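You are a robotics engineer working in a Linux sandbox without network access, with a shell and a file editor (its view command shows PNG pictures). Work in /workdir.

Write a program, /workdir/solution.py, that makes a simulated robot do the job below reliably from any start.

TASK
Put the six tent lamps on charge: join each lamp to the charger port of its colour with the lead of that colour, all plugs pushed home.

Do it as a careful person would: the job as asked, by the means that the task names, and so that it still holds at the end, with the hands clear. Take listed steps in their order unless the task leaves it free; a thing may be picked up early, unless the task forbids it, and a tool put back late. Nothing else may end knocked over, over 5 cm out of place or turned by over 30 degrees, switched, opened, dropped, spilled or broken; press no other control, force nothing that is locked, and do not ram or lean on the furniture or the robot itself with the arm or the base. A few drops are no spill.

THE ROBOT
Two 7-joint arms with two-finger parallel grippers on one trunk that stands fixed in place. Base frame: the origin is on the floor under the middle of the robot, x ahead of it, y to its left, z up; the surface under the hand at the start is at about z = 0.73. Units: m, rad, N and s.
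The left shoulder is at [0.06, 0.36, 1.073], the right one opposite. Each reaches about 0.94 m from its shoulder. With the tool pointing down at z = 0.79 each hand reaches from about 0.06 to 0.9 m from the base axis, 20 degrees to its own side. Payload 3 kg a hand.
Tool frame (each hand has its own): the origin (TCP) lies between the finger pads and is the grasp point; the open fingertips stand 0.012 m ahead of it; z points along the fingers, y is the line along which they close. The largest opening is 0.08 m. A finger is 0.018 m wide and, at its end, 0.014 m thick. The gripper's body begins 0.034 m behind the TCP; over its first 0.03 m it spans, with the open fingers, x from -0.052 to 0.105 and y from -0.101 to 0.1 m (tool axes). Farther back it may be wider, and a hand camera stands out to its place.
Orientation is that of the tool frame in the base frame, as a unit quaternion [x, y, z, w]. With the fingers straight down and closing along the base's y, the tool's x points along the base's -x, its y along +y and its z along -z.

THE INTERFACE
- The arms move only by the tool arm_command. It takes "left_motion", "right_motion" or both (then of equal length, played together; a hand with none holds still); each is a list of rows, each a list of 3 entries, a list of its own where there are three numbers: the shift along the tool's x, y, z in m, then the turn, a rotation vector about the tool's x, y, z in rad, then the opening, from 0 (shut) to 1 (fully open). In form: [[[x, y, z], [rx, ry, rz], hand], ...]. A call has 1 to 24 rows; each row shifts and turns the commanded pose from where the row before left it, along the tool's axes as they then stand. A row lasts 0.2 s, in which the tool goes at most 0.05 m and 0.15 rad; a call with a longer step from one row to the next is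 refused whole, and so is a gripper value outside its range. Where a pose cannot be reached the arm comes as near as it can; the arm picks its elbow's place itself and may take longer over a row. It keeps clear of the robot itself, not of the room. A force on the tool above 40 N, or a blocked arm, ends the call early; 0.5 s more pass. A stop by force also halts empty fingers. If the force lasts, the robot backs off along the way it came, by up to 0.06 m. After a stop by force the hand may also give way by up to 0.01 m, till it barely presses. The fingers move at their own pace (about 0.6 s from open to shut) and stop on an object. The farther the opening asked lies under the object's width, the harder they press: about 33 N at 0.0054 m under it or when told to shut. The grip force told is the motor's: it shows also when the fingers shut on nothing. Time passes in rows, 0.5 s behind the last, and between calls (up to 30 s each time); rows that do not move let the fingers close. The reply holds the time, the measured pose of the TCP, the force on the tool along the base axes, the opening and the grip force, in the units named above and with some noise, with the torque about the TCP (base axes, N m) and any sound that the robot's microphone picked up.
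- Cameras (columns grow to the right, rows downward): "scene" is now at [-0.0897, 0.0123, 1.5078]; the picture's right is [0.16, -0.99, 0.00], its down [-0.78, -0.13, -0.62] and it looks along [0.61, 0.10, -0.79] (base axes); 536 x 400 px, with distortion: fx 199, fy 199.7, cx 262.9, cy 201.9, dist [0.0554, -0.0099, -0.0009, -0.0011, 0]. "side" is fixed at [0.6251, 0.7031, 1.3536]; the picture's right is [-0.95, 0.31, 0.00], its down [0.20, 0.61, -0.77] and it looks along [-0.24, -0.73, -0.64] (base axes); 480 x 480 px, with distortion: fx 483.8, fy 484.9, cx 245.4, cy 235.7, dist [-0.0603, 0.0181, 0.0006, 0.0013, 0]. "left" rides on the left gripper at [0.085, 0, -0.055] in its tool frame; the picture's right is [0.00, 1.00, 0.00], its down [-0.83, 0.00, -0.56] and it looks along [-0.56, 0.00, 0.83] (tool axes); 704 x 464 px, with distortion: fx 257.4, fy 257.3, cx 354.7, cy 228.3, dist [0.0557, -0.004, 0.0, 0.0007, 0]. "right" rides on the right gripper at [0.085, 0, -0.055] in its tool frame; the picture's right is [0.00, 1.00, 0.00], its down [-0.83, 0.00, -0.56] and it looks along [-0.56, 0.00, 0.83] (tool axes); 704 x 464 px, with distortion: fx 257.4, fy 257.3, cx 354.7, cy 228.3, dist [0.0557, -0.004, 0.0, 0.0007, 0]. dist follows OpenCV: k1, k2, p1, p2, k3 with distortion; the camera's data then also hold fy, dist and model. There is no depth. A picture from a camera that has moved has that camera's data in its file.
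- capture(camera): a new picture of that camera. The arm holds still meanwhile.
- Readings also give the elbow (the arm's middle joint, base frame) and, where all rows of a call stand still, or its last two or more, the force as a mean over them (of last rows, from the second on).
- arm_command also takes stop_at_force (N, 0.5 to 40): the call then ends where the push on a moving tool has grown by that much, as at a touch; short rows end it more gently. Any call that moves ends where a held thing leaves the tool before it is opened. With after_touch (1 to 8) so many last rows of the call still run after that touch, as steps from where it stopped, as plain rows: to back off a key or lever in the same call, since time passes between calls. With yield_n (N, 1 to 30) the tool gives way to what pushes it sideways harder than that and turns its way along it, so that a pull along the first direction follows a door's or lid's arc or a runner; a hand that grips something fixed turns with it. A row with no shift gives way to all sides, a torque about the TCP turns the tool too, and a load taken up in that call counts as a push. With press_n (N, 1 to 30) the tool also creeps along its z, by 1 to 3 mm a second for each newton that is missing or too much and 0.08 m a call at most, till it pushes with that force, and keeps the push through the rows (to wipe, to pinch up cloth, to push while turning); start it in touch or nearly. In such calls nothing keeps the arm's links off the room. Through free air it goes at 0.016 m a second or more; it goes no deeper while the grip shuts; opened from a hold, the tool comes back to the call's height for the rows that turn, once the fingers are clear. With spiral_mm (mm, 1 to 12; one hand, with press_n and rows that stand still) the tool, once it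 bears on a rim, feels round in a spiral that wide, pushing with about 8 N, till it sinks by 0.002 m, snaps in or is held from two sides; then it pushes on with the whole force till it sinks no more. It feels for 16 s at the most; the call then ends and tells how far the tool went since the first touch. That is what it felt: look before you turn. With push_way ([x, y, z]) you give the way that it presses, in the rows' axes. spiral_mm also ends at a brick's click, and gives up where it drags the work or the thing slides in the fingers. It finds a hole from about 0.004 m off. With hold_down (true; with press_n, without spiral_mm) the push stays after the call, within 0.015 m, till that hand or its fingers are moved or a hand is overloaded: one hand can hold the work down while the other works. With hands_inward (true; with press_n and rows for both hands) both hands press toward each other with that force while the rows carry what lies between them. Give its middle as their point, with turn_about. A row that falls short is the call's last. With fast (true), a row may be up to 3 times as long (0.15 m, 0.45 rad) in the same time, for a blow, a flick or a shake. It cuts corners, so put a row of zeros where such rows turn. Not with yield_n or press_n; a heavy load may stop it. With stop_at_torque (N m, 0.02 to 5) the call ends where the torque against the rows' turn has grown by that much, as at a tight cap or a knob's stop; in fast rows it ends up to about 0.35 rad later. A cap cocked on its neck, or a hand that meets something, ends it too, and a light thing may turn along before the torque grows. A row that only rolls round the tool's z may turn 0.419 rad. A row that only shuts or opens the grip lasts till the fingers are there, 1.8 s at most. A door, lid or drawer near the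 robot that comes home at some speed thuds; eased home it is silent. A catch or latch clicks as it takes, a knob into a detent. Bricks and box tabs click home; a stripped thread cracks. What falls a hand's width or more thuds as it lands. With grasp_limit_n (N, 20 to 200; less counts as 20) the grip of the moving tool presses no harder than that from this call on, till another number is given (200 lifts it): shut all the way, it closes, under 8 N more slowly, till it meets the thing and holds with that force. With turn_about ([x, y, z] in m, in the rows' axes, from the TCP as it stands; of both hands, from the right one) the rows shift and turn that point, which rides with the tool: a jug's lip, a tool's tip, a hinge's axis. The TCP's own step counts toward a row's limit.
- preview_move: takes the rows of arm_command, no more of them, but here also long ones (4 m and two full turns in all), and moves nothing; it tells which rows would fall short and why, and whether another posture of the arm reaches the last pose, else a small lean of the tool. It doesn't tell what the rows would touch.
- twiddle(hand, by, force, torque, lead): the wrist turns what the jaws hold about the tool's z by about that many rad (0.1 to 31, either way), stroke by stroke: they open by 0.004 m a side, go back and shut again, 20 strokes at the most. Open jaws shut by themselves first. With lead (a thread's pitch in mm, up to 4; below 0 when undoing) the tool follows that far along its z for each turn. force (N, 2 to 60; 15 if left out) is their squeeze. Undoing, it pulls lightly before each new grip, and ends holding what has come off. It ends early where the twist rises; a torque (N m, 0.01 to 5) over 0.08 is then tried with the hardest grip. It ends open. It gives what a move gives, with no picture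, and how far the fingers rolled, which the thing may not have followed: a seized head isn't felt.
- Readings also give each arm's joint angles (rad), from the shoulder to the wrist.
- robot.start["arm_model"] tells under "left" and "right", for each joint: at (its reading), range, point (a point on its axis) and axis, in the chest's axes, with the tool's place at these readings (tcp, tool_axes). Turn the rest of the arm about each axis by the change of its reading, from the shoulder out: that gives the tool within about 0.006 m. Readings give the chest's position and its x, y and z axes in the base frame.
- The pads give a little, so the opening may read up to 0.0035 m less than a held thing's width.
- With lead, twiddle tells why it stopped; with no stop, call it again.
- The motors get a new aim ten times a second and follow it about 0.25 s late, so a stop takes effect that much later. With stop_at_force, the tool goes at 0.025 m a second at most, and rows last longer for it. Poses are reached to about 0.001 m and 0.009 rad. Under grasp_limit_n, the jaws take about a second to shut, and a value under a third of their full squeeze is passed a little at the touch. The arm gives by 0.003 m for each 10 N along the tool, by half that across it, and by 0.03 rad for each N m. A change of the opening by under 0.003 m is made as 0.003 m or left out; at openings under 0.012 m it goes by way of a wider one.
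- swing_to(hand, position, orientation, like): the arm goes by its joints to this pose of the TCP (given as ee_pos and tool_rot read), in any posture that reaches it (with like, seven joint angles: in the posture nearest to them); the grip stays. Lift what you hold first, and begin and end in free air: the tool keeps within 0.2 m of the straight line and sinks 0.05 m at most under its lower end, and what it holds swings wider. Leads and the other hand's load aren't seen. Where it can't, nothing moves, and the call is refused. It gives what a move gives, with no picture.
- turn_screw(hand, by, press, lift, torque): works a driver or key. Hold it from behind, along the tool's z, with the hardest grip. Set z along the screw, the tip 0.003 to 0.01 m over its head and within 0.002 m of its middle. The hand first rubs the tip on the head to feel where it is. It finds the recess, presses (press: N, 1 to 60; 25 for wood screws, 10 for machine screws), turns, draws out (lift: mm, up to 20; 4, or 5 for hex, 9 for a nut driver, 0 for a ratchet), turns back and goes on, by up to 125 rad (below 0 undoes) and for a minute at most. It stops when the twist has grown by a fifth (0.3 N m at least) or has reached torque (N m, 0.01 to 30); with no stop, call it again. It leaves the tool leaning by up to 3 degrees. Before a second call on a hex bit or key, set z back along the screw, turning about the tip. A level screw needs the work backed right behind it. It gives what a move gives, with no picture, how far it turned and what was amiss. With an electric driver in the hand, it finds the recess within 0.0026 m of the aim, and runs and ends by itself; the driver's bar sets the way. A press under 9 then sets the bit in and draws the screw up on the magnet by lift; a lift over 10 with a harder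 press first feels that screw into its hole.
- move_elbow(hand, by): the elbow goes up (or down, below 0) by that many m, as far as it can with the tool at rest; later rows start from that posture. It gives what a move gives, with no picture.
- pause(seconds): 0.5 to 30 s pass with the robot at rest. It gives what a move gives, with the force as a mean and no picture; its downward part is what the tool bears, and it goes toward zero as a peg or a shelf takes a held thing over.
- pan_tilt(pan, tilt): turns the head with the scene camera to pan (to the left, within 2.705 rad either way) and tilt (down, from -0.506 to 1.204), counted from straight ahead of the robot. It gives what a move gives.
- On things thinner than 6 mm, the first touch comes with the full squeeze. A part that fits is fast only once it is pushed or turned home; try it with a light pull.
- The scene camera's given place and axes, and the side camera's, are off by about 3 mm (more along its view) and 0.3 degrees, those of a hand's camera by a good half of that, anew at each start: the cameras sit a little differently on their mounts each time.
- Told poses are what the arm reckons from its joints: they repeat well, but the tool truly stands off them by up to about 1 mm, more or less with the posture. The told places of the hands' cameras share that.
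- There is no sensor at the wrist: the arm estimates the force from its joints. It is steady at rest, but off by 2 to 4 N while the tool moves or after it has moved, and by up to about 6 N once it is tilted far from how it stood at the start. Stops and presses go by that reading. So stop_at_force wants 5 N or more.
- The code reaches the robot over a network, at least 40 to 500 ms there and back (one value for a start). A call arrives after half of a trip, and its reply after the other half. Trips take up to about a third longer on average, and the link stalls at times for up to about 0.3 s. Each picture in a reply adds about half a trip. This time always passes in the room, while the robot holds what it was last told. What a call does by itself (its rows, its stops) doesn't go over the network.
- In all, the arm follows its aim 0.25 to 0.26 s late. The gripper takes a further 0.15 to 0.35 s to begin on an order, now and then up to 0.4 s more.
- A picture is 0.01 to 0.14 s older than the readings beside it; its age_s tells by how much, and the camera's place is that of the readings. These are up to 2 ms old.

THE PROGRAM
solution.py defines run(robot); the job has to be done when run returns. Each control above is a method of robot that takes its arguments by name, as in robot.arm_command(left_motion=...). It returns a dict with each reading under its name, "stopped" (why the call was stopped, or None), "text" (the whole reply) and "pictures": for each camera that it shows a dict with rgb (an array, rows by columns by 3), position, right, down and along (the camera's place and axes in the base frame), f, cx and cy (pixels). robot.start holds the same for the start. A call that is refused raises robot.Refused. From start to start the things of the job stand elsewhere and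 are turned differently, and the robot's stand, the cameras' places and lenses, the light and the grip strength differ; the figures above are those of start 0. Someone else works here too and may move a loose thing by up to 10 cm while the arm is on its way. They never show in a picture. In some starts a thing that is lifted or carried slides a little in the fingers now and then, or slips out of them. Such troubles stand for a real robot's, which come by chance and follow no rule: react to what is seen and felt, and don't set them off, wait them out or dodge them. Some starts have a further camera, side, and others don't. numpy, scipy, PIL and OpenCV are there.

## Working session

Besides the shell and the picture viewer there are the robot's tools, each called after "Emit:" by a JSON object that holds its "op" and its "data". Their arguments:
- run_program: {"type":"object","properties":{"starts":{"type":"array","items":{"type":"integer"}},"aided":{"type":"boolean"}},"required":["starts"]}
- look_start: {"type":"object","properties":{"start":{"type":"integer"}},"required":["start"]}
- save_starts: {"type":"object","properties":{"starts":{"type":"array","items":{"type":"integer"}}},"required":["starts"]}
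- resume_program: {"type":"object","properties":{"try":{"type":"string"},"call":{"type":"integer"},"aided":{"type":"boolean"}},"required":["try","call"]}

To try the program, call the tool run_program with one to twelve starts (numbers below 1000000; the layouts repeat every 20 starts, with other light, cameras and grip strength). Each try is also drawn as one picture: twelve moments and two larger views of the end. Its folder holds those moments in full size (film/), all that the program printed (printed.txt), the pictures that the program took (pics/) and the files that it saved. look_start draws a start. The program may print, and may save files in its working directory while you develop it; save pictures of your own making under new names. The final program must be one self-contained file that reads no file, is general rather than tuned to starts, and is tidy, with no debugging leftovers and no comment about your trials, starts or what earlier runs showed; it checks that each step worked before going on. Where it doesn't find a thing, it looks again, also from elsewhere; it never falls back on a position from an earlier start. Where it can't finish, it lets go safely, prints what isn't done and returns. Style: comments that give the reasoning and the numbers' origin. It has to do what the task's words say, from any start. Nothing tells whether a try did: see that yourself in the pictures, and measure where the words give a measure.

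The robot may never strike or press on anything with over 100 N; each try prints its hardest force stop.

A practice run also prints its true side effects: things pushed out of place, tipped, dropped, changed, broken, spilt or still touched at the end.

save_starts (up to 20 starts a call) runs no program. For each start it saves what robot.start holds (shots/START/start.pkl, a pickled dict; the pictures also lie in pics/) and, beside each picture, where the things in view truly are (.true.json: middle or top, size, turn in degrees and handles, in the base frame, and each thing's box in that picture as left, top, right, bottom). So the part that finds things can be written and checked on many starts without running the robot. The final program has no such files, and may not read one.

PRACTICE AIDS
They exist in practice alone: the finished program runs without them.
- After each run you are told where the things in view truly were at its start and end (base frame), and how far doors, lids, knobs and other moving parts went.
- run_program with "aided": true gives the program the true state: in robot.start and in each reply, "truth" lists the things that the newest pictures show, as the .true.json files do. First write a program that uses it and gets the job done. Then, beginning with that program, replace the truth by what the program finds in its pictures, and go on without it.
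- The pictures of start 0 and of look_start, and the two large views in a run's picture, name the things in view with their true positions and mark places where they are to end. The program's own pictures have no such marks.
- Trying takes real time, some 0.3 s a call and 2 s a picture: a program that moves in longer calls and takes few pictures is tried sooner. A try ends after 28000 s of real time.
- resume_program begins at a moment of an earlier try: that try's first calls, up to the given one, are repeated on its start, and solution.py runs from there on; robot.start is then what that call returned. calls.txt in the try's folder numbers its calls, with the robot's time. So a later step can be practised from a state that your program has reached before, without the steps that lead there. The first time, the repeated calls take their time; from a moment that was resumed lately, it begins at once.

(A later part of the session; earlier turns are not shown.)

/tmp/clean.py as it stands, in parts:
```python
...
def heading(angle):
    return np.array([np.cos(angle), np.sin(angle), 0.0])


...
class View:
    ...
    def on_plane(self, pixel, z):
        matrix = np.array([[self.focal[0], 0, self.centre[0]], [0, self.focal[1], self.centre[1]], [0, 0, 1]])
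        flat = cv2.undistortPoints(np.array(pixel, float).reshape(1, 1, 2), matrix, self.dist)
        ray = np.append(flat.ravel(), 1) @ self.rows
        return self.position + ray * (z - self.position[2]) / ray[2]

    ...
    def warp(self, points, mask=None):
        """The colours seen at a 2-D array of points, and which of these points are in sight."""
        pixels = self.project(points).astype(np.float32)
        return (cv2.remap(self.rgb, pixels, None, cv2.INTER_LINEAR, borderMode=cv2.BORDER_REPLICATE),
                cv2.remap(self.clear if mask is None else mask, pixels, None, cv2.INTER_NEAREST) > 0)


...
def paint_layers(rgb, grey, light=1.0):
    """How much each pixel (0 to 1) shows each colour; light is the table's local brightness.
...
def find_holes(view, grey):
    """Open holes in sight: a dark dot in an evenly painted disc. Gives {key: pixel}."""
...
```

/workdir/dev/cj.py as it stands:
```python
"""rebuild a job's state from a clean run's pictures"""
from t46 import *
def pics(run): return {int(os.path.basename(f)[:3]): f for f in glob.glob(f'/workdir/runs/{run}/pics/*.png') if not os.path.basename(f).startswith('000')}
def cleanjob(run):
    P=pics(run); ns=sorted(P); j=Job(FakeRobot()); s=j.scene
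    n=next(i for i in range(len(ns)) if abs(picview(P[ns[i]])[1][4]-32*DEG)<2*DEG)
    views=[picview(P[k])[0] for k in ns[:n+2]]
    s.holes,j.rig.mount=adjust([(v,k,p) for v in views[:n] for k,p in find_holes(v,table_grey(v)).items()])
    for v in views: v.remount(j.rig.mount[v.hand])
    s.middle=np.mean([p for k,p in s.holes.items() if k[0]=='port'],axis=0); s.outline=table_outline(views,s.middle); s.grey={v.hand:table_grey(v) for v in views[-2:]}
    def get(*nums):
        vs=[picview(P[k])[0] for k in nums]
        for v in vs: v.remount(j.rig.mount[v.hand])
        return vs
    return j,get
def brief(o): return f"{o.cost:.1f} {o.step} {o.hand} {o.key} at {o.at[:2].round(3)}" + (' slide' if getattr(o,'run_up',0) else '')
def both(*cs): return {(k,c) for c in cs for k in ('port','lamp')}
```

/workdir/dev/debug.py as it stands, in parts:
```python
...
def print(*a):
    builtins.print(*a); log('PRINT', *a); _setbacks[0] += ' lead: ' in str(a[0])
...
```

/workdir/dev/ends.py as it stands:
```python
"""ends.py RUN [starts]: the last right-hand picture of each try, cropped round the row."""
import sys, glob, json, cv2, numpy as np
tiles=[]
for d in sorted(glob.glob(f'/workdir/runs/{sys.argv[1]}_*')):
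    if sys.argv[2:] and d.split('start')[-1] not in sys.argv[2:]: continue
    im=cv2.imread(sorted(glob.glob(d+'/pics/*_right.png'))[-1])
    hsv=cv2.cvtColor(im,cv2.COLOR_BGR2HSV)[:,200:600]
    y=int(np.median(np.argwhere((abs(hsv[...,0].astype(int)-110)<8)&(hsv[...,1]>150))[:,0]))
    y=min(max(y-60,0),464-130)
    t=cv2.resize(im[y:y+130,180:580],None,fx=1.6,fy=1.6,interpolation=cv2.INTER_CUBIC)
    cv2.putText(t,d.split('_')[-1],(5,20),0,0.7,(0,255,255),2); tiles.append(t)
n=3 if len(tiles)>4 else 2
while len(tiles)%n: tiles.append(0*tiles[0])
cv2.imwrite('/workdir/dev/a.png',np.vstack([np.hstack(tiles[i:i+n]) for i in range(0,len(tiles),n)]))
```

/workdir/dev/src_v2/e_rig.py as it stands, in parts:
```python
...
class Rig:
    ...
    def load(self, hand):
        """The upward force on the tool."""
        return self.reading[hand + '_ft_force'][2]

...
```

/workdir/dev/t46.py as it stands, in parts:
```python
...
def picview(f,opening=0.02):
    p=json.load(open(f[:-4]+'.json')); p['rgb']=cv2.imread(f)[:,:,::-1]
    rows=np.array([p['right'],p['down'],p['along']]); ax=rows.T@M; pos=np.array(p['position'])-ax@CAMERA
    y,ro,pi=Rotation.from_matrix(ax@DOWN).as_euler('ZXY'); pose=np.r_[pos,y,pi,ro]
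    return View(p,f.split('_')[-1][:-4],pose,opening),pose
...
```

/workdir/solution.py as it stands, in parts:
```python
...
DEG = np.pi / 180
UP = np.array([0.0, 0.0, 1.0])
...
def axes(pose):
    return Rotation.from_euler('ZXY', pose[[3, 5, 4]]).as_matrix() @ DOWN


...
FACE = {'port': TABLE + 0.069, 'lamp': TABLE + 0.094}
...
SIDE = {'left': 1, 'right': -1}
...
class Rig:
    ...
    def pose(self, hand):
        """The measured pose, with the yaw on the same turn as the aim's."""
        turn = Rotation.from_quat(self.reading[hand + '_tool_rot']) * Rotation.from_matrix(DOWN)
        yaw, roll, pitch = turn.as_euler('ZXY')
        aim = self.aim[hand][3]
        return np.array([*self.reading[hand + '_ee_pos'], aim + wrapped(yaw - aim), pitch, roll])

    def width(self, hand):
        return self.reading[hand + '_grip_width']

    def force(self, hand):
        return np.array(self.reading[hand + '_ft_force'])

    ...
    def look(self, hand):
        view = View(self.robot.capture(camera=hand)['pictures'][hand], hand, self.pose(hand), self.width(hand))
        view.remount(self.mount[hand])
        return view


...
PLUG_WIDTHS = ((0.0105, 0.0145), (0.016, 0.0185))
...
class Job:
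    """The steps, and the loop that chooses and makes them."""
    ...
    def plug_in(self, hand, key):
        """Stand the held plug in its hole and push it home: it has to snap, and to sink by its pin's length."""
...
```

View /workdir/dev/a.png

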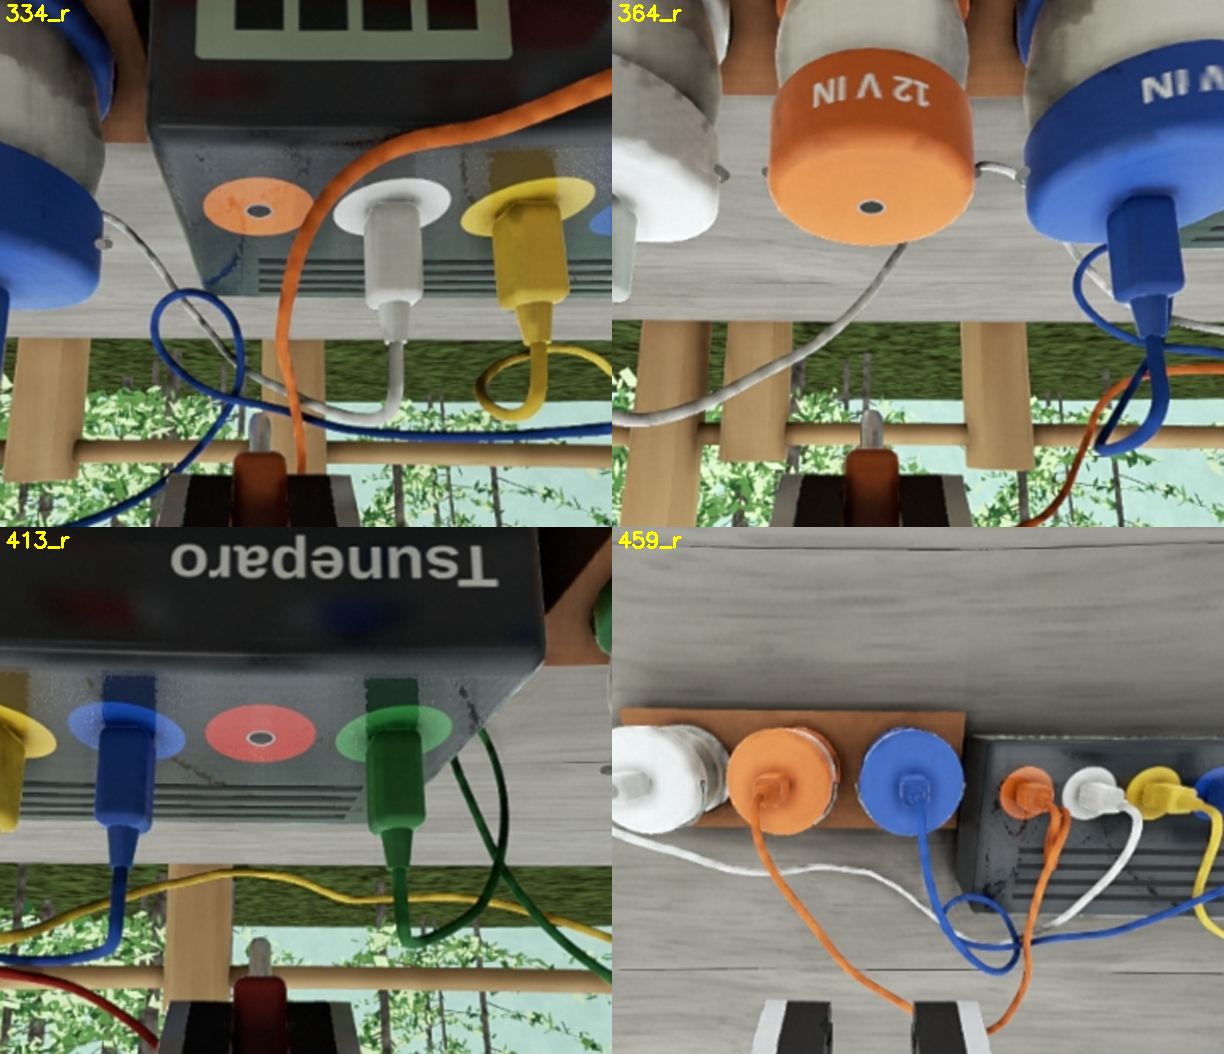

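```bash
cd /workdir; cat > dev/res_show.py <<'EOF'


def run(robot):
    np.set_printoptions(precision=4, suppress=True, linewidth=200)
    start = robot.start
    start.setdefault('chest position', [0, 0, 1.073])
    start.setdefault('arm_model', {h: {'point': [None, [0.06, 0.36 * s, 0]]} for h, s in SIDE.items()})
    job = Job(robot); rig = job.rig
    hand = min(SIDE, key=lambda h: rig.aim[h][2]); rig.opening[hand] = 0
    def show(what):
        print(what, rig.pose(hand)[:3], (rig.pose(hand)[3:] / DEG).round(1), 'aim z', rig.aim[hand][2].round(4), 'F', rig.force(hand), rig.width(hand), bool(rig.reading.get('stopped')), rig.sounds[-1:])
    play = rig.play
    def played(*a, **k):
        r = play(*a, **k); show(''); return r
    rig.play = played
    show('start'); rig.look(hand)
    key = ('port', 'orange'); pose = rig.aim[hand]
    job.scene.holes[key] = np.array([pose[0] + 0.0, pose[1], FACE['port']])
    job.scene.holes[key][0] = HOLE_X
    job.hold = Record(tip=(job.scene.holes[key] + 0.055 * UP - pose[:3]) @ axes(pose) * [1, 0, 1], lean=45 * DEG)
    job.holding = PLUG_WIDTHS
    push = job.push
    def pushed(*a):
        rig.look(hand); r = push(*a); print('pushed', r); rig.look(hand); return r
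    job.push = pushed
    job.plug_in(hand, key); rig.look(hand); print(job.to_press, job.loose)
HOLE_X = 0.6865
EOF
cat src/[a-y]_*.py dev/res_show.py > solution.py; grep -n "FACE =" src/*.py
```

```text
src/c_holes.py:43:FACE = {'port': TABLE + 0.069, 'lamp': TABLE + 0.094}
```

Emit:
{"op": "resume_program", "data": {"try": "047_start416", "call": 292}}

```text
start 416: the program ran to its end; ended at 576 s after 14 calls; force stops 0; side effects: none; picture: runs/048_start416/film.png
truly, at the start (base frame, m): red lead middle [0.605, -0.196, 0.733]; red plug middle [0.591, -0.065, 0.736], turned 119.0 degrees; red plug middle [0.625, -0.062, 0.736], turned 78.0 degrees; yellow lead middle [0.473, 0.09, 0.733]; yellow plug middle [0.429, -0.037, 0.736], turned 79.0 degrees; yellow plug middle [0.462, -0.044, 0.736], turned 126.0 degrees; green lead middle [0.485, -0.24, 0.733]; green plug middle [0.432, -0.116, 0.736], turned 96.0 degrees; green plug middle [0.465, -0.107, 0.736], turned 125.0 degrees; blue lead middle [0.592, 0.165, 0.733]; blue plug middle [0.586, 0.03, 0.736], turned 109.0 degrees; blue plug middle [0.62, 0.033, 0.736], turned 75.0 degrees; orange lead middle [0.539, -0.318, 0.734]; orange plug middle [0.514, -0.205, 0.736], turned -61.0 degrees; orange plug middle [0.543, -0.188, 0.736], turned 65.0 degrees; white lead middle [0.538, 0.135, 0.733]
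truly, at the end (base frame, m): red lead middle [0.605, -0.196, 0.733]; red plug middle [0.591, -0.065, 0.736], turned 119.0 degrees; red plug middle [0.625, -0.062, 0.736], turned 2.0 degrees; yellow lead middle [0.753, 0.054, 0.843]; yellow plug middle [0.688, -0.077, 0.814], turned -180.0 degrees; yellow plug middle [0.68, 0.191, 0.838], turned 0.0 degrees; green lead middle [0.743, 0.091, 0.817]; green plug middle [0.689, 0.031, 0.814], turned 0.0 degrees; green plug middle [0.68, 0.118, 0.838], turned -180.0 degrees; blue lead middle [0.738, -0.152, 0.853]; blue plug middle [0.688, -0.041, 0.814], turned 180.0 degrees; blue plug middle [0.679, -0.218, 0.838], turned 0.0 degrees; orange lead middle [0.661, -0.106, 0.792]; orange plug middle [0.686, -0.15, 0.815], turned -1.0 degrees; orange plug middle [0.502, 0.0, 0.736], turned 45.0 degrees; white lead middle [0.734, -0.228, 0.825]
start [ 0.6769 -0.1485  0.8829] [  0.1 -44.7  -0. ] aim z 0.8829 F [-0.2 -1.8  2.8] 0.0122 False []
 [ 0.6674 -0.1478  0.837 ] [ -0.1 -45.3  -0.2] aim z 0.8378 F [ 1.  -1.8  2.3] 0.0122 False []
 [ 0.6667 -0.1483  0.8274] [ -0.1 -45.3  -0.2] aim z 0.8274 F [ 1.5 -2.8  3.1] 0.0122 True []
 [ 0.6781 -0.1493  0.8247] [ -0.1 -45.2   0.3] aim z 0.8224 F [ 1.7 -2.5 10.8] 0.0122 False []
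 [ 0.6781 -0.1492  0.8234] [ -0.3 -45.2   0.2] aim z 0.8194 F [ 1.2 -3.9 13.1] 0.0122 False []
 [ 0.6778 -0.1493  0.8222] [ -0.2 -45.4   0.3] aim z 0.8164 F [ 0.3 -3.1 17.3] 0.0122 False []
 [ 0.6778 -0.1492  0.82  ] [ -0.4 -45.5   0.3] aim z 0.8134 F [-0.1 -5.4 19.5] 0.0122 False []
 [ 0.678  -0.1494  0.818 ] [ -0.2 -45.5   0.5] aim z 0.8104 F [ 0.6 -4.  22.9] 0.0122 False ['heard: snap']
 [ 0.6781 -0.1495  0.8182] [ -0.2 -45.5   0.7] aim z 0.818 F [-1.1 -2.1  4.8] 0.0122 False ['heard: snap']
pushed True
 [ 0.678  -0.1494  0.8174] [ -0.2 -45.5   0.7] aim z 0.818 F [ 1.1 -1.8  3.9] 0.0222 False ['heard: snap']
 [ 0.6286 -0.1491  0.8382] [ -0.1 -45.5   0.7] aim z 0.838 F [ 0.7 -1.7  2.2] 0.0222 False ['heard: snap']
set() set()
```

```bash
cd /workdir; ls runs/048_start416/pics/*.png | tail -6; python3 - <<'EOF'
import glob,cv2,numpy as np
fs=sorted(f for f in glob.glob('/workdir/runs/048_start416/pics/*_right.png'))[-4:]
t=[cv2.resize(cv2.imread(f)[100:380,190:530],None,fx=1.9,fy=1.9,interpolation=cv2.INTER_CUBIC) for f in fs]
cv2.imwrite('/workdir/dev/a.png',np.vstack([np.hstack(t[:2]),np.hstack(t[2:])]))
EOF
cat src/c_holes.py src/b_view.py
```

```text
runs/048_start416/pics/335_right.png
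runs/048_start416/pics/339_right.png
runs/048_start416/pics/345_right.png
runs/048_start416/pics/348_right.png


# ------------------------------------------------------------------------------------------------------------ colours

# Hue (degrees) and chroma of the five paints, measured against the grey of the table.
PAINT = {'red': (0, 0.85), 'orange': (31, 1.0), 'yellow': (55, 0.88), 'green': (137, 0.6), 'blue': (222, 1.05)}
COLOURS = (*PAINT, 'white')


def table_grey(view):
    """The white balance. The table is most of what lies 15 degrees or more under the horizon and is neither black
    nor coloured; paint and floor are more than a third saturated."""
    rows, columns = np.indices(view.clear.shape)[:, ::4, ::4]
    rays = np.dstack([(np.dstack([columns, rows]) - view.centre) / view.focal, np.ones(rows.shape)]) @ view.rows
    pixels = view.rgb[::4, ::4][(view.clear[::4, ::4] > 0) & (rays[..., 2] < -0.25)]
    high, low = pixels.max(1), pixels.min(1)
    pale = pixels[(high - low < 0.33 * high) & (high > 60)]
    return np.median(pale if len(pale) > 200 else pixels, axis=0).astype(np.float32)


def paint_layers(rgb, grey, light=1.0):
    """How much each pixel (0 to 1) shows each colour; light is the table's local brightness.

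    Half of a paint's chroma counts in full, as a cable is only 3 px wide and blurs into the table. The ramps begin
    above the table's grain and the camera's noise."""
    relative = (rgb / grey).astype(np.float32)
    hue, saturation, value = np.moveaxis(cv2.cvtColor(relative, cv2.COLOR_RGB2HSV), -1, 0)
    away = np.array([np.abs((hue - own + 180) % 360 - 180) for own, _ in PAINT.values()])
    nearest = np.where(away.min(0) < 40, away.argmin(0), -1)
    chroma = saturation * value / light
    layers = {name: (nearest == i) * ramp(chroma / full, 0.17, 0.5) * ramp(saturation, 0.15, 0.25)
              for i, (name, (_, full)) in enumerate(PAINT.items())}
    # White is about 1.5 times as bright as the table, unless the sensor clips before that.
    top = np.minimum(1.5, 252 / (grey.max() * light))
    layers['white'] = (ramp(relative.min(-1) / light, 1 + 0.2 * (top - 1), 1 + 0.7 * (top - 1))
                       * (1 - ramp(saturation, 0.17, 0.25)))
    return {name: layer.astype(np.float32) for name, layer in layers.items()}


# -------------------------------------------------------------------------------------------------------------- holes

# The height of the face round a hole, and the radius of the painted disc on it. A hole's key is (kind, colour).
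FACE = {'port': TABLE + 0.069, 'lamp': TABLE + 0.094}
DISC = {'port': 0.0145, 'lamp': 0.026}
HOLES = [(kind, colour) for colour in COLOURS for kind in FACE]


def mate(key):
    """The hole for the other end of the same lead."""
    return 'lamp' if key[0] == 'port' else 'port', key[1]


def circle(radius):
    return radius * np.array([heading(angle) for angle in np.arange(16) * np.pi / 8])


def find_holes(view, grey):
    """Open holes in sight: a dark dot in an evenly painted disc. Gives {key: pixel}."""
    level = (FACE['port'] + FACE['lamp']) / 2
    reach = np.clip(4 * (view.position[2] - level), 0.01, 0.42)     # flatter than 1 in 4, a view shows no dot
    plan = Plan(view.position - reach, view.position + reach)
    rgb, seen = view.warp(plan.points(level))
    # A dot is darker than all of a ring 7 mm from its middle, which a line or an edge is not.
    bright = plan.blurred(rgb.max(-1), 0.001)
    ring = cv2.circle(np.zeros((15, 15), np.uint8), (7, 7), 7, 1, 1)
    depth = 1 - bright / np.maximum(cv2.erode(bright, ring), 1)
    peaks = (depth > 0.15) & (depth == cv2.dilate(depth, np.ones((9, 9), np.uint8))) & seen
    found = {}
    for index, kind in itertools.product(np.argwhere(peaks), DISC):
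        centre = view.on_plane(view.project(np.append(plan.place(index), level)), FACE[kind])
        colour, score = rate_disc(view, grey, centre, kind)
        if score > found.get((kind, colour), (0,))[0]:
            found[kind, colour] = (score, dot_centre(view, centre))
    return {key: view.project(point) for key, (_, point) in found.items()}


def rate_disc(view, grey, centre, kind):
    """The colour of the disc round a dot, and how well it fits this kind of hole (0 if not at all). It is probed on
    three rings: beside the dot, well inside the rim and well outside it."""
    colours, visible = view.warp(centre + np.array([circle(r) for r in (0.007, 0.72 * DISC[kind], 1.25 * DISC[kind])]))
    if not visible[0].all() or visible.mean() < 0.75:
        return None, 0
    paint = np.median(colours[0], axis=0)
    alike = np.linalg.norm(colours - paint, axis=-1) < 0.17 * np.linalg.norm(paint)     # shading stays within this
    inside, outside = alike[:2][visible[:2]].mean(), alike[2][visible[2]].mean()
    layers = paint_layers(paint[None, None], grey)
    colour = max(layers, key=lambda name: layers[name][0, 0])
    if kind == 'lamp':      # seen at a slant, it shows its painted side along half of its rim
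        ends = outside < 0.6
    else:                   # a port has the charger's dark top round it
        ends = outside < 0.4 and ((colours[2] / grey).max(-1) < 1.1).mean() > 0.6
    return colour, inside - 0.5 * outside if inside > 0.85 and ends and layers[colour][0, 0] > 0.5 else 0


def dot_centre(view, point):
    """The middle of the dark dot near this point, to a fraction of a pixel: the centroid of what is darker than the
    paint, in a window twice the dot's size."""
    for _ in range(3):
        points = Plan(point - 0.0055, point + 0.0055, 0.00025).points(point[2])
        bright = view.warp(points)[0].sum(-1)
        inside = np.linalg.norm(points - point, axis=-1) < 0.0052
        weight = np.maximum(0.88 * np.percentile(bright[inside], 80) - bright, 0) * inside + 1e-9
        point = np.tensordot(weight, points, 2) / weight.sum()
    return point


def adjust(sightings):
    """Fit the holes and the errors of both cameras' mounts to sightings (view, key, pixel).

    The mounts are said to be off by about 1.5 mm and 0.003 rad, and a dot is found to half a pixel. Views with the
    wrist turned differently separate the mounts from the holes' places. Gives the holes and each hand's correction."""
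    agree = 0.012           # a third of the ports' spacing, and more than a mount can account for
    keys = sorted({key for _, key, _ in sightings})
    first = {}
    for key in keys:        # begin from the sighting that most others agree with
        places = np.array([view.on_plane(pixel, FACE[key[0]]) for view, k, pixel in sightings[::-1] if k == key])
        first[key] = places[(spatial.distance.cdist(places, places) < agree).sum(1).argmax()]
    sightings = [(view, key, pixel) for view, key, pixel in sightings
                 if np.linalg.norm(view.on_plane(pixel, FACE[key[0]]) - first[key]) < agree]
    views = {view for view, _, _ in sightings}
    spread = np.tile([0.0015] * 3 + [0.003] * 3, 2)

    def unpack(x):
        mounts = dict(zip(('left', 'right'), (x[:12] * spread).reshape(2, 6)))
        for view in views:
            view.remount(mounts[view.hand])
        return {key: first[key] + 0.001 * np.append(xy, 0) for key, xy in zip(keys, x[12:].reshape(-1, 2))}, mounts

    def misfit(x):
        holes, _ = unpack(x)
        return np.concatenate([x[:12]] + [(view.project(holes[key]) - pixel) / 0.5 for view, key, pixel in sightings])

    return unpack(optimize.least_squares(misfit, np.zeros(12 + 2 * len(keys)), loss='soft_l1', f_scale=2.0).x)


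# ----------------------------------------------------------------------------------------------------------- pictures

class Plan:
    """A square grid on a level plane; rows run along x and columns along y."""

    def __init__(self, low, high, cell=0.001):
        self.low, self.cell = np.array(low[:2], float), cell
        self.shape = tuple(np.ceil((np.array(high[:2]) - self.low) / cell).astype(int) + 1)

    def points(self, z):
        x, y = np.indices(self.shape) * self.cell
        return np.stack([x + self.low[0], y + self.low[1], np.full(self.shape, z)], -1)

    def place(self, index):
        return self.low + np.asarray(index) * self.cell

    def index(self, points):
        return (np.asarray(points)[..., :2] - self.low) / self.cell

    def sample(self, layer, points, order=1):
        return ndimage.map_coordinates(layer, np.moveaxis(self.index(points), -1, 0), order=order)

    def at(self, layer, point):
        return self.sample(layer, point[None])[0]

    def blurred(self, layer, sigma):
        return cv2.GaussianBlur(layer, (0, 0), sigma / self.cell)


class View:
    """A picture of a hand camera, with its geometry and with the hand itself masked out."""

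    def __init__(self, picture, hand, pose, opening):
        self.hand = hand
        self.rgb = np.asarray(picture['rgb'], np.float32)
        self.focal = np.array([picture['f'], picture.get('fy', picture['f'])])
        self.centre = np.array([picture['cx'], picture['cy']])
        self.dist = np.array(picture.get('dist', np.zeros(5)), float)
        self.told = (np.array(picture['position'], float),
                     np.array([picture['right'], picture['down'], picture['along']], float))
        self.position, self.rows = self.told
        self.clear = np.ones(self.rgb.shape[:2], np.uint8)
        self.clear[-36:] = 0                      # the palm fills the lowest rows
        for side in (1, -1):
            # A finger with 3 mm to spare: its 18 x 14 mm end, and the root that widens toward the palm.
            inner = opening / 2 - 0.003
            finger = np.r_[box_corners((-0.012, 0.012), (side * inner, side * (inner + 0.02)), (0.015,)),
                           box_corners((-0.014, 0.016), (side * inner, side * (inner + 0.035)), (-0.04,))]
            self.hide(pose[:3] + finger @ axes(pose).T, self.clear)

    def remount(self, error):
        """Correct the told pose by the mount's error (a shift and a turn in camera axes)."""
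        position, rows = self.told
        self.position = position + error[:3] @ rows
        self.rows = turned(error[3:]) @ rows

    def project(self, points):
        """Pixels by OpenCV's lens model. Its polynomial is valid only out to the picture's corners, at a squared
        radius of under 3, so points beyond are kept from folding back in."""
        local = (np.asarray(points) - self.position) @ self.rows.T
        depth = np.maximum(local[..., 2], 1e-4)
        x, y = np.clip(local[..., 0] / depth, -2.5, 2.5), np.clip(local[..., 1] / depth, -2.5, 2.5)
        k1, k2, p1, p2, k3 = self.dist
        r2 = x * x + y * y
        held = np.minimum(r2, 3.0)
        gain = 1 + held * (k1 + held * (k2 + held * k3))
        return np.stack([x * gain + 2 * p1 * x * y + p2 * (r2 + 2 * x * x),
                         y * gain + p1 * (r2 + 2 * y * y) + 2 * p2 * x * y], -1) * self.focal + self.centre

    def on_plane(self, pixel, z):
        matrix = np.array([[self.focal[0], 0, self.centre[0]], [0, self.focal[1], self.centre[1]], [0, 0, 1]])
        flat = cv2.undistortPoints(np.array(pixel, float).reshape(1, 1, 2), matrix, self.dist)
        ray = np.append(flat.ravel(), 1) @ self.rows
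        return self.position + ray * (z - self.position[2]) / ray[2]

    def hide(self, corners, mask):
        """Blank out the convex body with these corners in a mask."""
        ahead = corners[(corners - self.position) @ self.rows[2] > 0.005]
        if len(ahead) >= 3:
            cv2.fillConvexPoly(mask, cv2.convexHull(self.project(ahead).round().astype(np.int32)), 0)

    def warp(self, points, mask=None):
        """The colours seen at a 2-D array of points, and which of these points are in sight."""
        pixels = self.project(points).astype(np.float32)
        return (cv2.remap(self.rgb, pixels, None, cv2.INTER_LINEAR, borderMode=cv2.BORDER_REPLICATE),
                cv2.remap(self.clear if mask is None else mask, pixels, None, cv2.INTER_NEAREST) > 0)
```

View /workdir/dev/a.png

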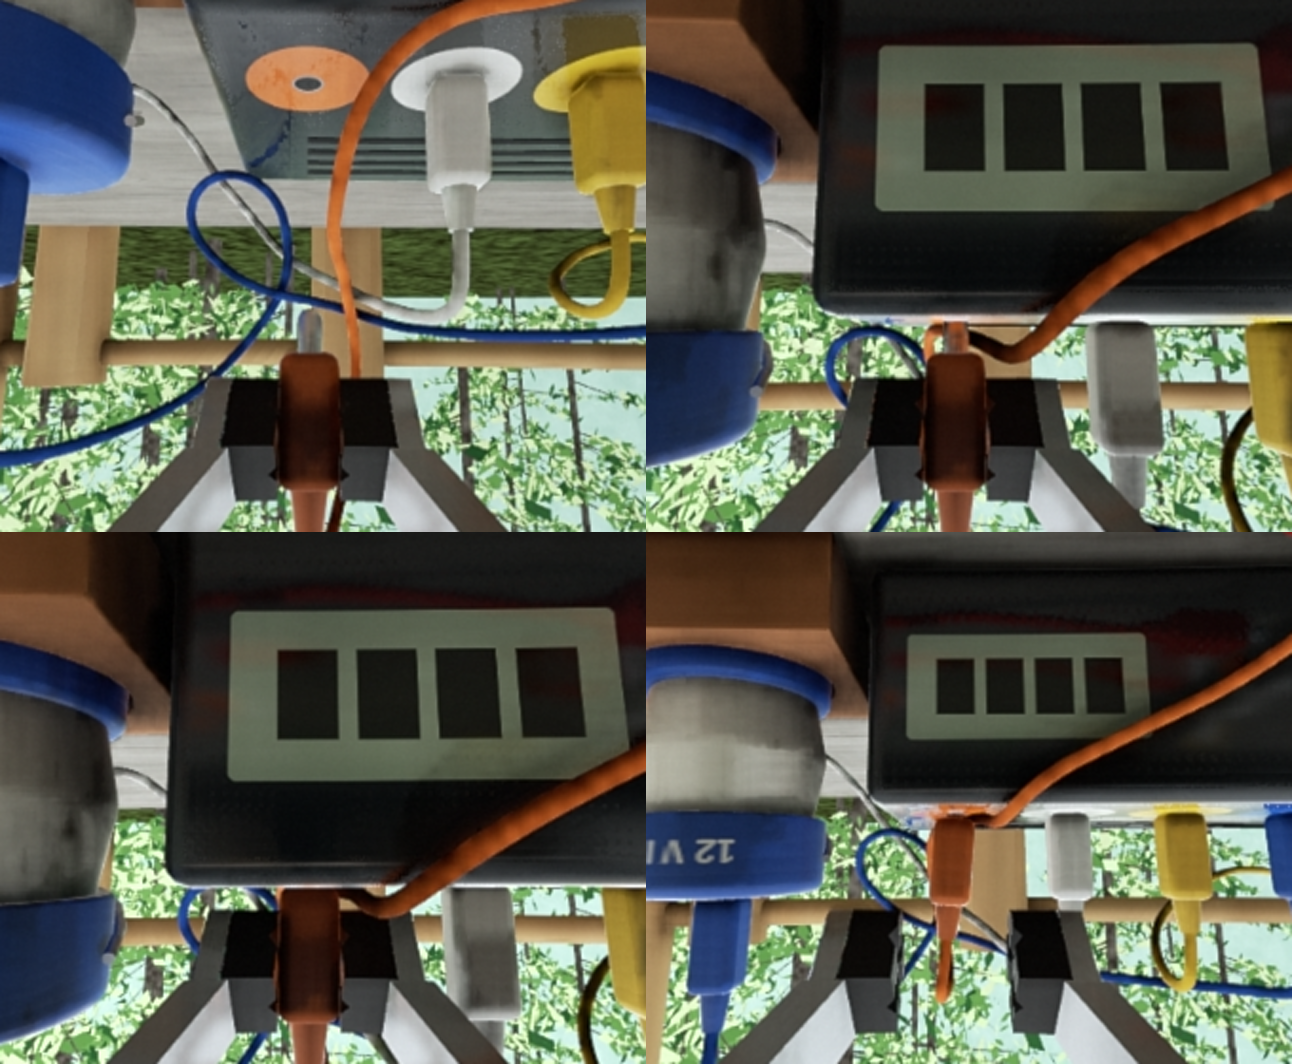

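```bash
cd /workdir; cp dev/solution_043.py solution.py; grep -A8 -m2 "^feel_for_hole" runs/036_start*/log.txt | head -22 | cut -c1-190; cat > dev/t51.py <<'EOF'
import re,glob,numpy as np
rows=[]
for f in sorted(glob.glob('/workdir/runs/02[5-8]_*/log.txt')+glob.glob('/workdir/runs/03[67]_*/log.txt')):
    L=open(f).read().split('\n')
    for i,l in enumerate(L):
        if l.startswith('feel_for_hole'):
            sank=float(l.split()[-1]); 
            def rd(s):
                m=re.search(r'\[(\S+) (\S+) (\S+) \|.*F\[(\S+), (\S+), (\S+)\]',s); return (float(m[3]),float(m[6]),'snap' in s) if m else None
            z0=rd(L[i-1]); 
            if not z0: continue
            face=z0[0]+sank/1000; seq=[]
            for s in L[i+1:]:
                if s.startswith('push'): break
                r=rd(s)
                if r: seq.append(((face-r[0])*1000,r[1],r[2]))
            rows.append((f[14:26],l.split()[1][2:6],l.split()[2][1:-2],seq))
import collections
out=[]
for f,k,c,seq in rows:
    s=[i for i,x in enumerate(seq) if x[2]]
    if s: out.append((seq[s[0]][1],f,k,c,' '.join(f"{d:.1f}/{F:.0f}{'*' if sn else ''}" for d,F,sn in seq)))
out.sort()
print(len(rows),len(out),np.percentile([o[0] for o in out if o[2]=='port'],[5,25,50,75,90,95,99]))
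for o in out[::60]+[o for o in out if o[2]=='port'][-14:]: print(o[1:])
EOF
python3 dev/t51.py
```

```text
runs/036_start202/log.txt:feel_for_hole ('port', 'white') face 1.5 peck [3. 0.] sank 2.5
runs/036_start202/log.txt-   #33 t=68/216 l [0.7713 -0.0116 0.8277 | -0 -45 0] e[0.6 0.2 5.4] F[-5.0, 3.8, 11.7] w0.0123 q[-0.1  1.2  0.9  1.4 -2.   0.8  1.6]  
runs/036_start202/log.txt-   #34 t=69/218 l [0.7710 -0.0117 0.8265 | -0 -45 0] e[ 0.5 -0.1  7.2] F[-5.5, 4.6, 15.7] w0.0123 q[-0.1  1.2  0.9  1.4 -2.   0.8  1.6]  
runs/036_start202/log.txt-   #35 t=70/220 l [0.7708 -0.0114 0.8259 | 0 -45 0] e[ 0.5 -0.1  9.6] F[-1.7, 2.5, 19.7] w0.0123 q[-0.1  1.2  0.9  1.4 -2.   0.8  1.6]  
runs/036_start202/log.txt-   #36 t=70/222 l [0.7708 -0.0116 0.8256 | 0 -45 0] e[ 0.5 -0.3 12.3] F[-6.7, 5.6, 24.5] w0.0123 q[-0.1  1.2  0.9  1.4 -2.   0.8  1.6]  
runs/036_start202/log.txt-   #37 t=71/224 l [0.7708 -0.0115 0.8249 | 0 -46 0] e[ 0.9 -0.6 14.6] F[-4.0, 4.3, 26.9] w0.0123 q[-0.1  1.2  0.9  1.4 -2.   0.8  1.6]  
runs/036_start202/log.txt-   #38 t=72/225 l [0.7709 -0.0115 0.8249 | 0 -46 0] e[0.1 0.  0. ] F[-2.6, 1.8, 1.9] w0.0123 q[-0.1  1.2  0.9  1.4 -2.   0.8  1.7]  
runs/036_start202/log.txt-push False depth 5.4
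runs/036_start202/log.txt-   #39 t=73/227 l [0.7715 -0.0117 0.8245 | 0 -46 0] e[ 0.7 -0.2 -0.4] F[-2.4, -0.5, 0.0] w0.0222 q[-0.1  1.2  0.9  1.4 -2.   0.8  1.6]  
--
runs/036_start202/log.txt:feel_for_hole ('lamp', 'white') face -1.5 peck [6. 0.] sank 2.8
runs/036_start202/log.txt-   #74 t=132/363 r [0.7746 -0.2625 0.8481 | -0 -46 -0] e[-0.2 -0.3  4.3] F[-0.6, 1.8, 12.8] w0.0125 q[ 1.2  1.4 -1.2  1.8  2.2  0.6 -0.9]  
runs/036_start202/log.txt-   #75 t=133/365 r [0.7745 -0.2623 0.8476 | -0 -46 -0] e[-0.3 -0.2  6.8] F[-0.6, 2.5, 16.7] w0.0125 q[ 1.2  1.4 -1.2  1.8  2.2  0.6 -1. ]  
runs/036_start202/log.txt-   #76 t=134/367 r [0.7744 -0.2625 0.8469 | -0 -46 -0] e[-0.4 -0.5  9.1] F[-1.5, 1.9, 21.1] w0.0125 q[ 1.2  1.4 -1.2  1.8  2.2  0.6 -1. ]  
runs/036_start202/log.txt-   #77 t=134/368 r [0.7743 -0.2627 0.8463 | -0 -46 -0] e[-0.5 -0.7 11.5] F[-1.3, 2.2, 24.6] w0.0125 q[ 1.2  1.4 -1.2  1.8  2.2  0.6 -1. ]  
runs/036_start202/log.txt-   #78 t=135/370 r [0.7741 -0.2622 0.8427 | -0 -46 -0] e[-0.7 -0.3 10.9] F[-1.5, 1.5, 23.5] w0.0125 q[ 1.2  1.4 -1.2  1.8  2.2  0.6 -1. ]  ['heard: snap']
runs/036_start202/log.txt-   #79 t=136/372 r [0.7741 -0.2622 0.8428 | -0 -46 -0] e[0.  0.  0.1] F[-1.1, 0.6, 3.1] w0.0125 q[ 1.2  1.4 -1.2  1.8  2.2  0.6 -1. ]  
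runs/036_start202/log.txt-push True depth 9.0
runs/036_start202/log.txt-   #80 t=137/374 r [0.7741 -0.2622 0.8427 | -0 -46 -0] e[0. 0. 0.] F[-1.3, 0.2, 2.6] w0.0224 q[ 1.2  1.4 -1.2  1.8  2.2  0.6 -1. ]  
--
runs/036_start206/log.txt:feel_for_hole ('port', 'white') face 0.4 peck [0. 0.] sank 2.5
runs/036_start206/log.txt-   #32 t=71/180 r [0.7198 -0.0537 0.8253 | 0 -45 -0] e[-0.5  0.3  3.8] F[-2.5, 0.6, 8.0] w0.0122 q[-0.3  1.1  0.9  1.7 -2.1  0.8  1.8]  
753 720 [ 8.565 10.6   11.95  13.4   14.8   15.735 18.632]
('028_start66/', 'port', 'yellow', '4.0/5 4.9/8 9.1/4* 9.3/11 9.3/-4')
('025_start50/', 'lamp', 'white', '4.8/10 8.1/9* 9.7/13 9.8/24 9.7/5')
('036_start219', 'port', 'green', '4.3/9 4.9/12 9.3/10* 9.4/14 9.5/19 9.5/-0')
('025_start50/', 'port', 'white', '4.4/11 5.3/14 9.4/10* 9.5/18 9.5/1')
('026_start59/', 'lamp', 'white', '4.5/13 8.1/11* 9.5/15 9.6/23 9.5/4')
('026_start52/', 'port', 'white', '4.0/8 5.5/14 9.4/11* 9.5/17 9.5/0')
('036_start208', 'lamp', 'white', '4.0/10 5.0/14 9.6/12* 9.6/18 9.6/4')
('028_start12/', 'port', 'green', '3.9/9 4.9/12 9.6/12* 9.7/19 9.7/3')
('026_start62/', 'port', 'yellow', '3.7/9 4.6/12 5.5/16 9.6/13* 9.6/19 9.6/1')
('025_start53/', 'port', 'orange', '4.3/11 5.5/16 9.7/14* 9.7/21 9.6/4')
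('036_start208', 'port', 'white', '3.7/7 4.6/11 5.7/15 9.7/15* 9.7/2')
('025_start53/', 'lamp', 'green', '4.3/11 5.6/17 9.1/16* 9.0/2')
('028_start28/', 'port', 'yellow', '3.9/11 4.6/12 5.4/18 9.4/16* 9.4/3')
('026_start52/', 'port', 'orange', '4.1/13 5.3/18 9.4/16* 9.5/23 9.4/4')
('027_start76/', 'port', 'yellow', '4.3/9 5.0/12 5.9/16 9.9/16* 9.9/2')
('027_start82/', 'port', 'orange', '4.1/11 4.8/14 7.3/12 9.6/16* 9.5/3')
('028_start28/', 'port', 'blue', '4.0/10 4.6/14 5.8/13 9.4/16* 9.4/3')
('036_start202', 'port', 'yellow', '4.3/10 5.1/12 6.4/12 9.7/16* 9.7/4')
('028_start28/', 'port', 'orange', '3.7/11 4.5/15 5.4/18 9.7/17* 9.7/3')
('027_start79/', 'port', 'red', '4.5/14 5.6/19 9.2/17* 9.2/5')
('027_start79/', 'port', 'white', '3.8/12 4.7/16 5.4/21 9.4/18* 9.4/2')
('028_start28/', 'port', 'red', '3.9/11 4.7/13 9.5/18* 9.5/2')
('026_start51/', 'port', 'blue', '4.2/12 5.1/16 5.6/20 9.5/20* 9.5/6')
('027_start66/', 'port', 'white', '3.6/10 4.1/14 4.6/18 5.2/23 9.5/21* 9.5/1')
('025_start59/', 'port', 'yellow', '4.8/11 5.9/14 7.4/16 8.5/22* 8.0/2')
('025_start50/', 'port', 'blue', '4.0/10 5.1/16 7.4/19 7.9/24 8.6/28* 7.9/5')
```

```bash
cd /workdir/dev; cat > t52.py <<'EOF'
from cj import *
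T=[];names=[]
for r in sorted(glob.glob('/workdir/runs/047_*')+glob.glob('/workdir/runs/043_*')):
    P=pics(os.path.basename(r))
    for n in sorted(P):
        p=json.load(open(P[n][:-4]+'.json'))
        if not 0.8<p['position'][2]<0.95: continue
        v,pose=picview(P[n])
        if pose[4]<-40*DEG and pose[2]<0.895:
            im=v.rgb[70:200,295:415].astype(np.uint8).copy(); cv2.putText(im,f'{r[-3:]}.{n}',(1,10),0,0.38,(255,255,0),1); T.append(im); names.append(P[n])
print(len(T)); pickle.dump(names,open('hov.pkl','wb'))
while len(T)%14: T.append(0*T[0])
cv2.imwrite('a.png',np.vstack([np.hstack(T[i:i+14]) for i in range(0,len(T),14)])[:,:,::-1])
EOF
python3 t52.py
```

```text
167
```

View /workdir/dev/a.png

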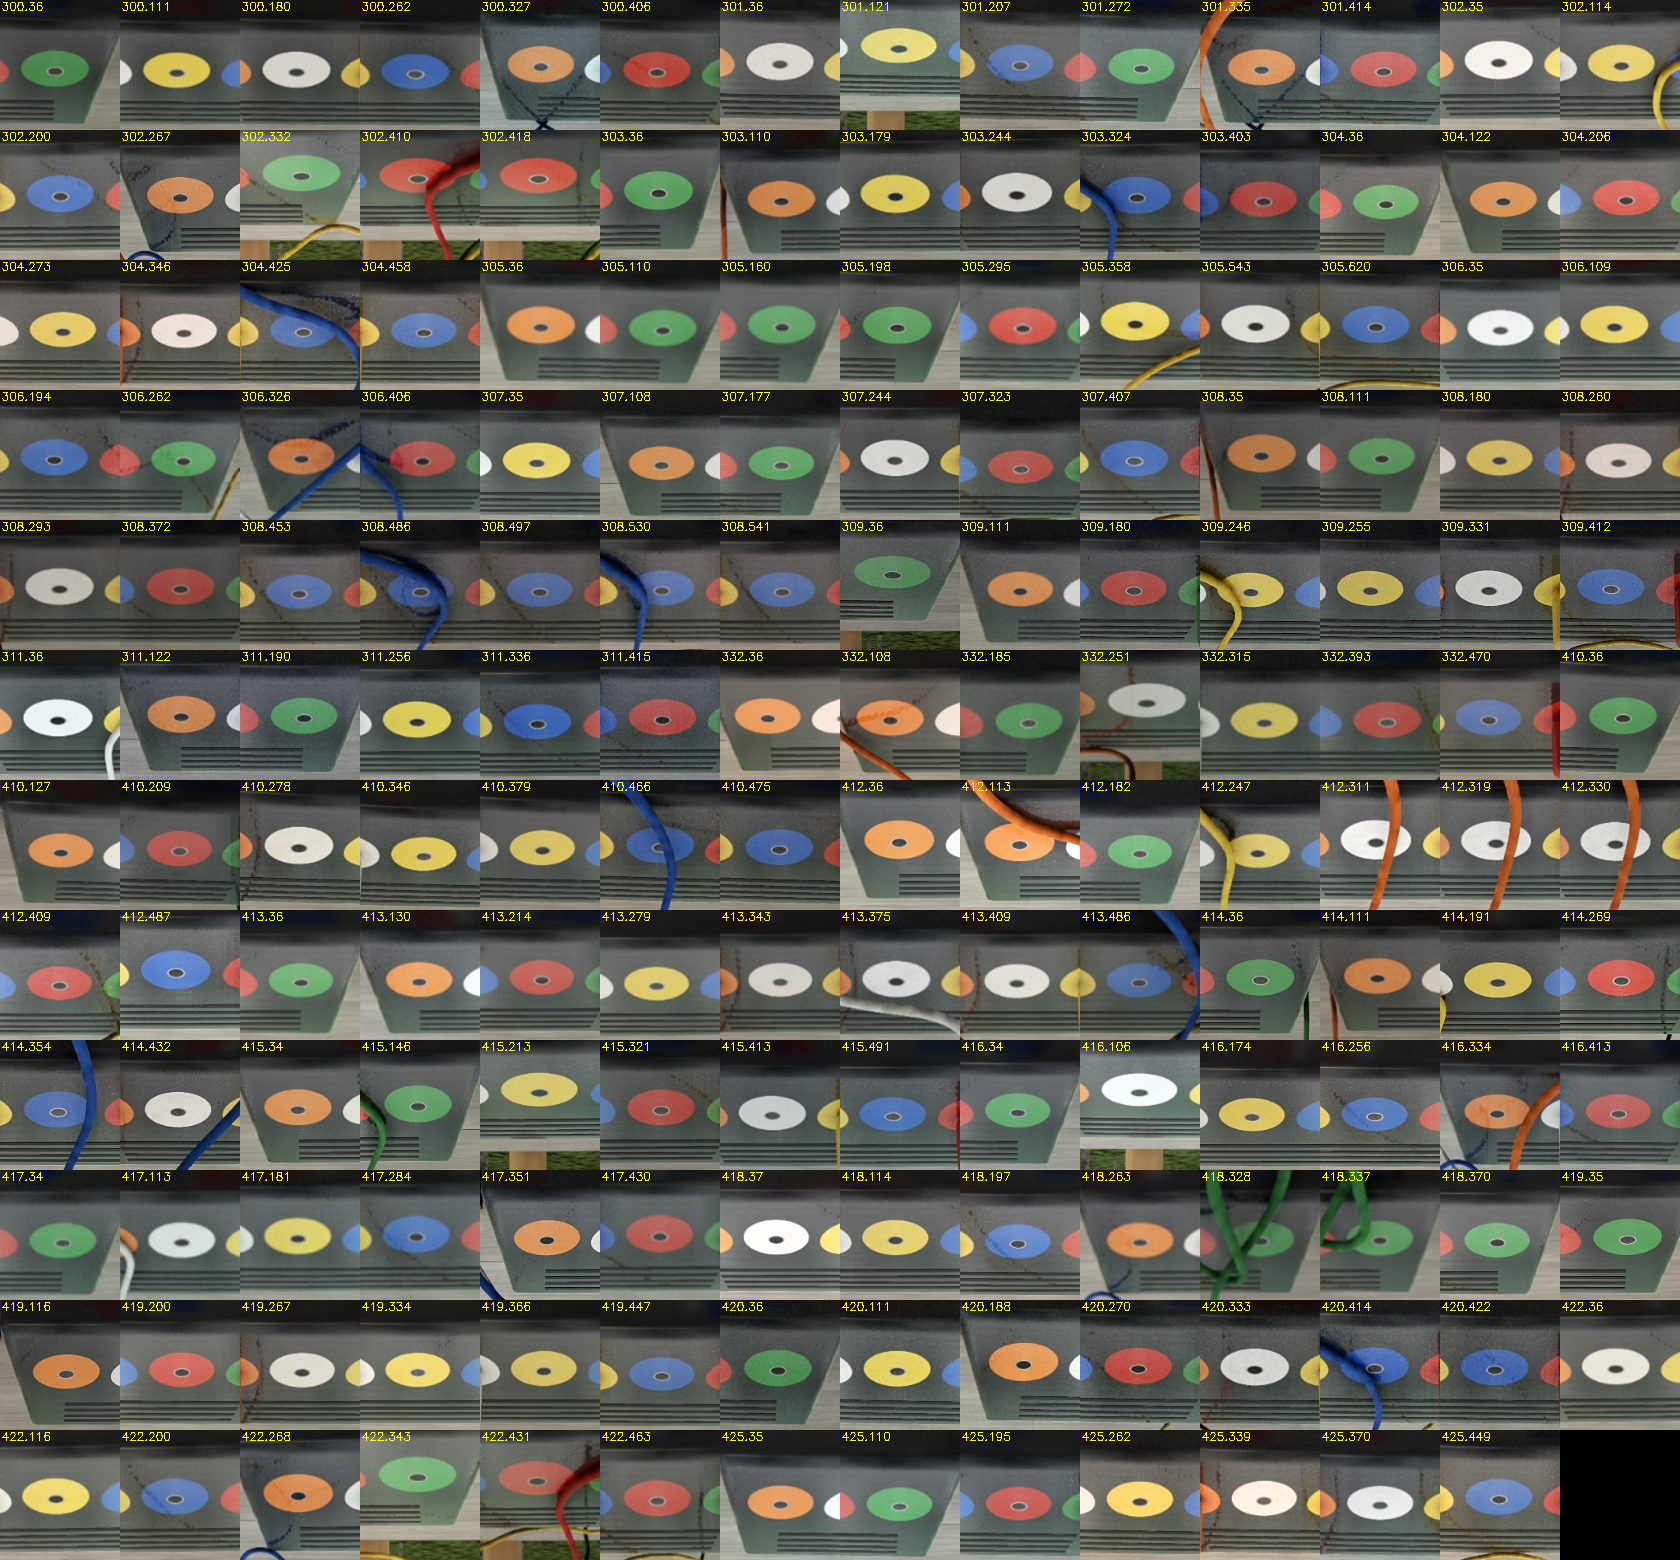

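```bash
cd /workdir/dev; cat > t53.py <<'EOF'
from cj import *
names=pickle.load(open('hov.pkl','rb')); out=[]; jobs={}
for f in names:
    run=f.split('/')[3]
    if run not in jobs: jobs[run]=cleanjob(run)
    j,get=jobs[run]; n=int(os.path.basename(f)[:3]); v=get(n)[0]; _,pose=picview(f)
    key=min((k for k in j.scene.holes if k[0]=='port'),key=lambda k:abs(j.scene.holes[k][1]-pose[1]))
    px=find_holes(v,j.scene.grey[v.hand]).get(key)
    if px is None: out.append((9,run[-3:],n,key[1])); continue
    c=v.on_plane(px,FACE['port']); ring=np.array([heading(a) for a in np.arange(64)*np.pi/32])
    s=[float(paint_layers(v.warp(c+r*ring[None])[0],j.scene.grey[v.hand])[key[1]].mean()) for r in (0.0181,)]
    out.append((round(s[0],3),run[-3:],n,key[1]))
out.sort(reverse=True); print(out[:45])
EOF
python3 t53.py; python3 ends.py 047
```

```text
[(9, '420', 414, 'blue'), (9, '418', 328, 'green'), (9, '412', 330, 'white'), (9, '412', 319, 'white'), (9, '412', 311, 'white'), (9, '410', 466, 'blue'), (9, '309', 246, 'yellow'), (9, '308', 530, 'blue'), (9, '308', 486, 'blue'), (9, '302', 410, 'red'), (0.204, '422', 431, 'red'), (0.203, '416', 334, 'orange'), (0.175, '303', 324, 'blue'), (0.173, '412', 113, 'orange'), (0.158, '414', 354, 'blue'), (0.141, '304', 425, 'blue'), (0.126, '412', 247, 'yellow'), (0.104, '418', 337, 'green'), (0.015, '309', 36, 'green'), (0.007, '422', 343, 'green'), (0.006, '302', 332, 'green'), (0.003, '305', 358, 'yellow'), (0.0, '425', 449, 'blue'), (0.0, '425', 370, 'white'), (0.0, '425', 339, 'white'), (0.0, '425', 262, 'yellow'), (0.0, '425', 195, 'red'), (0.0, '425', 110, 'green'), (0.0, '425', 35, 'orange'), (0.0, '422', 463, 'red'), (0.0, '422', 268, 'orange'), (0.0, '422', 200, 'blue'), (0.0, '422', 116, 'yellow'), (0.0, '422', 36, 'white'),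 (0.0, '420', 422, 'blue'), (0.0, '420', 333, 'white'), (0.0, '420', 270, 'red'), (0.0, '420', 188, 'orange'), (0.0, '420', 111, 'yellow'), (0.0, '420', 36, 'green'), (0.0, '419', 447, 'blue'), (0.0, '419', 366, 'yellow'), (0.0, '419', 334, 'yellow'), (0.0, '419', 267, 'white'), (0.0, '419', 200, 'red')]
```

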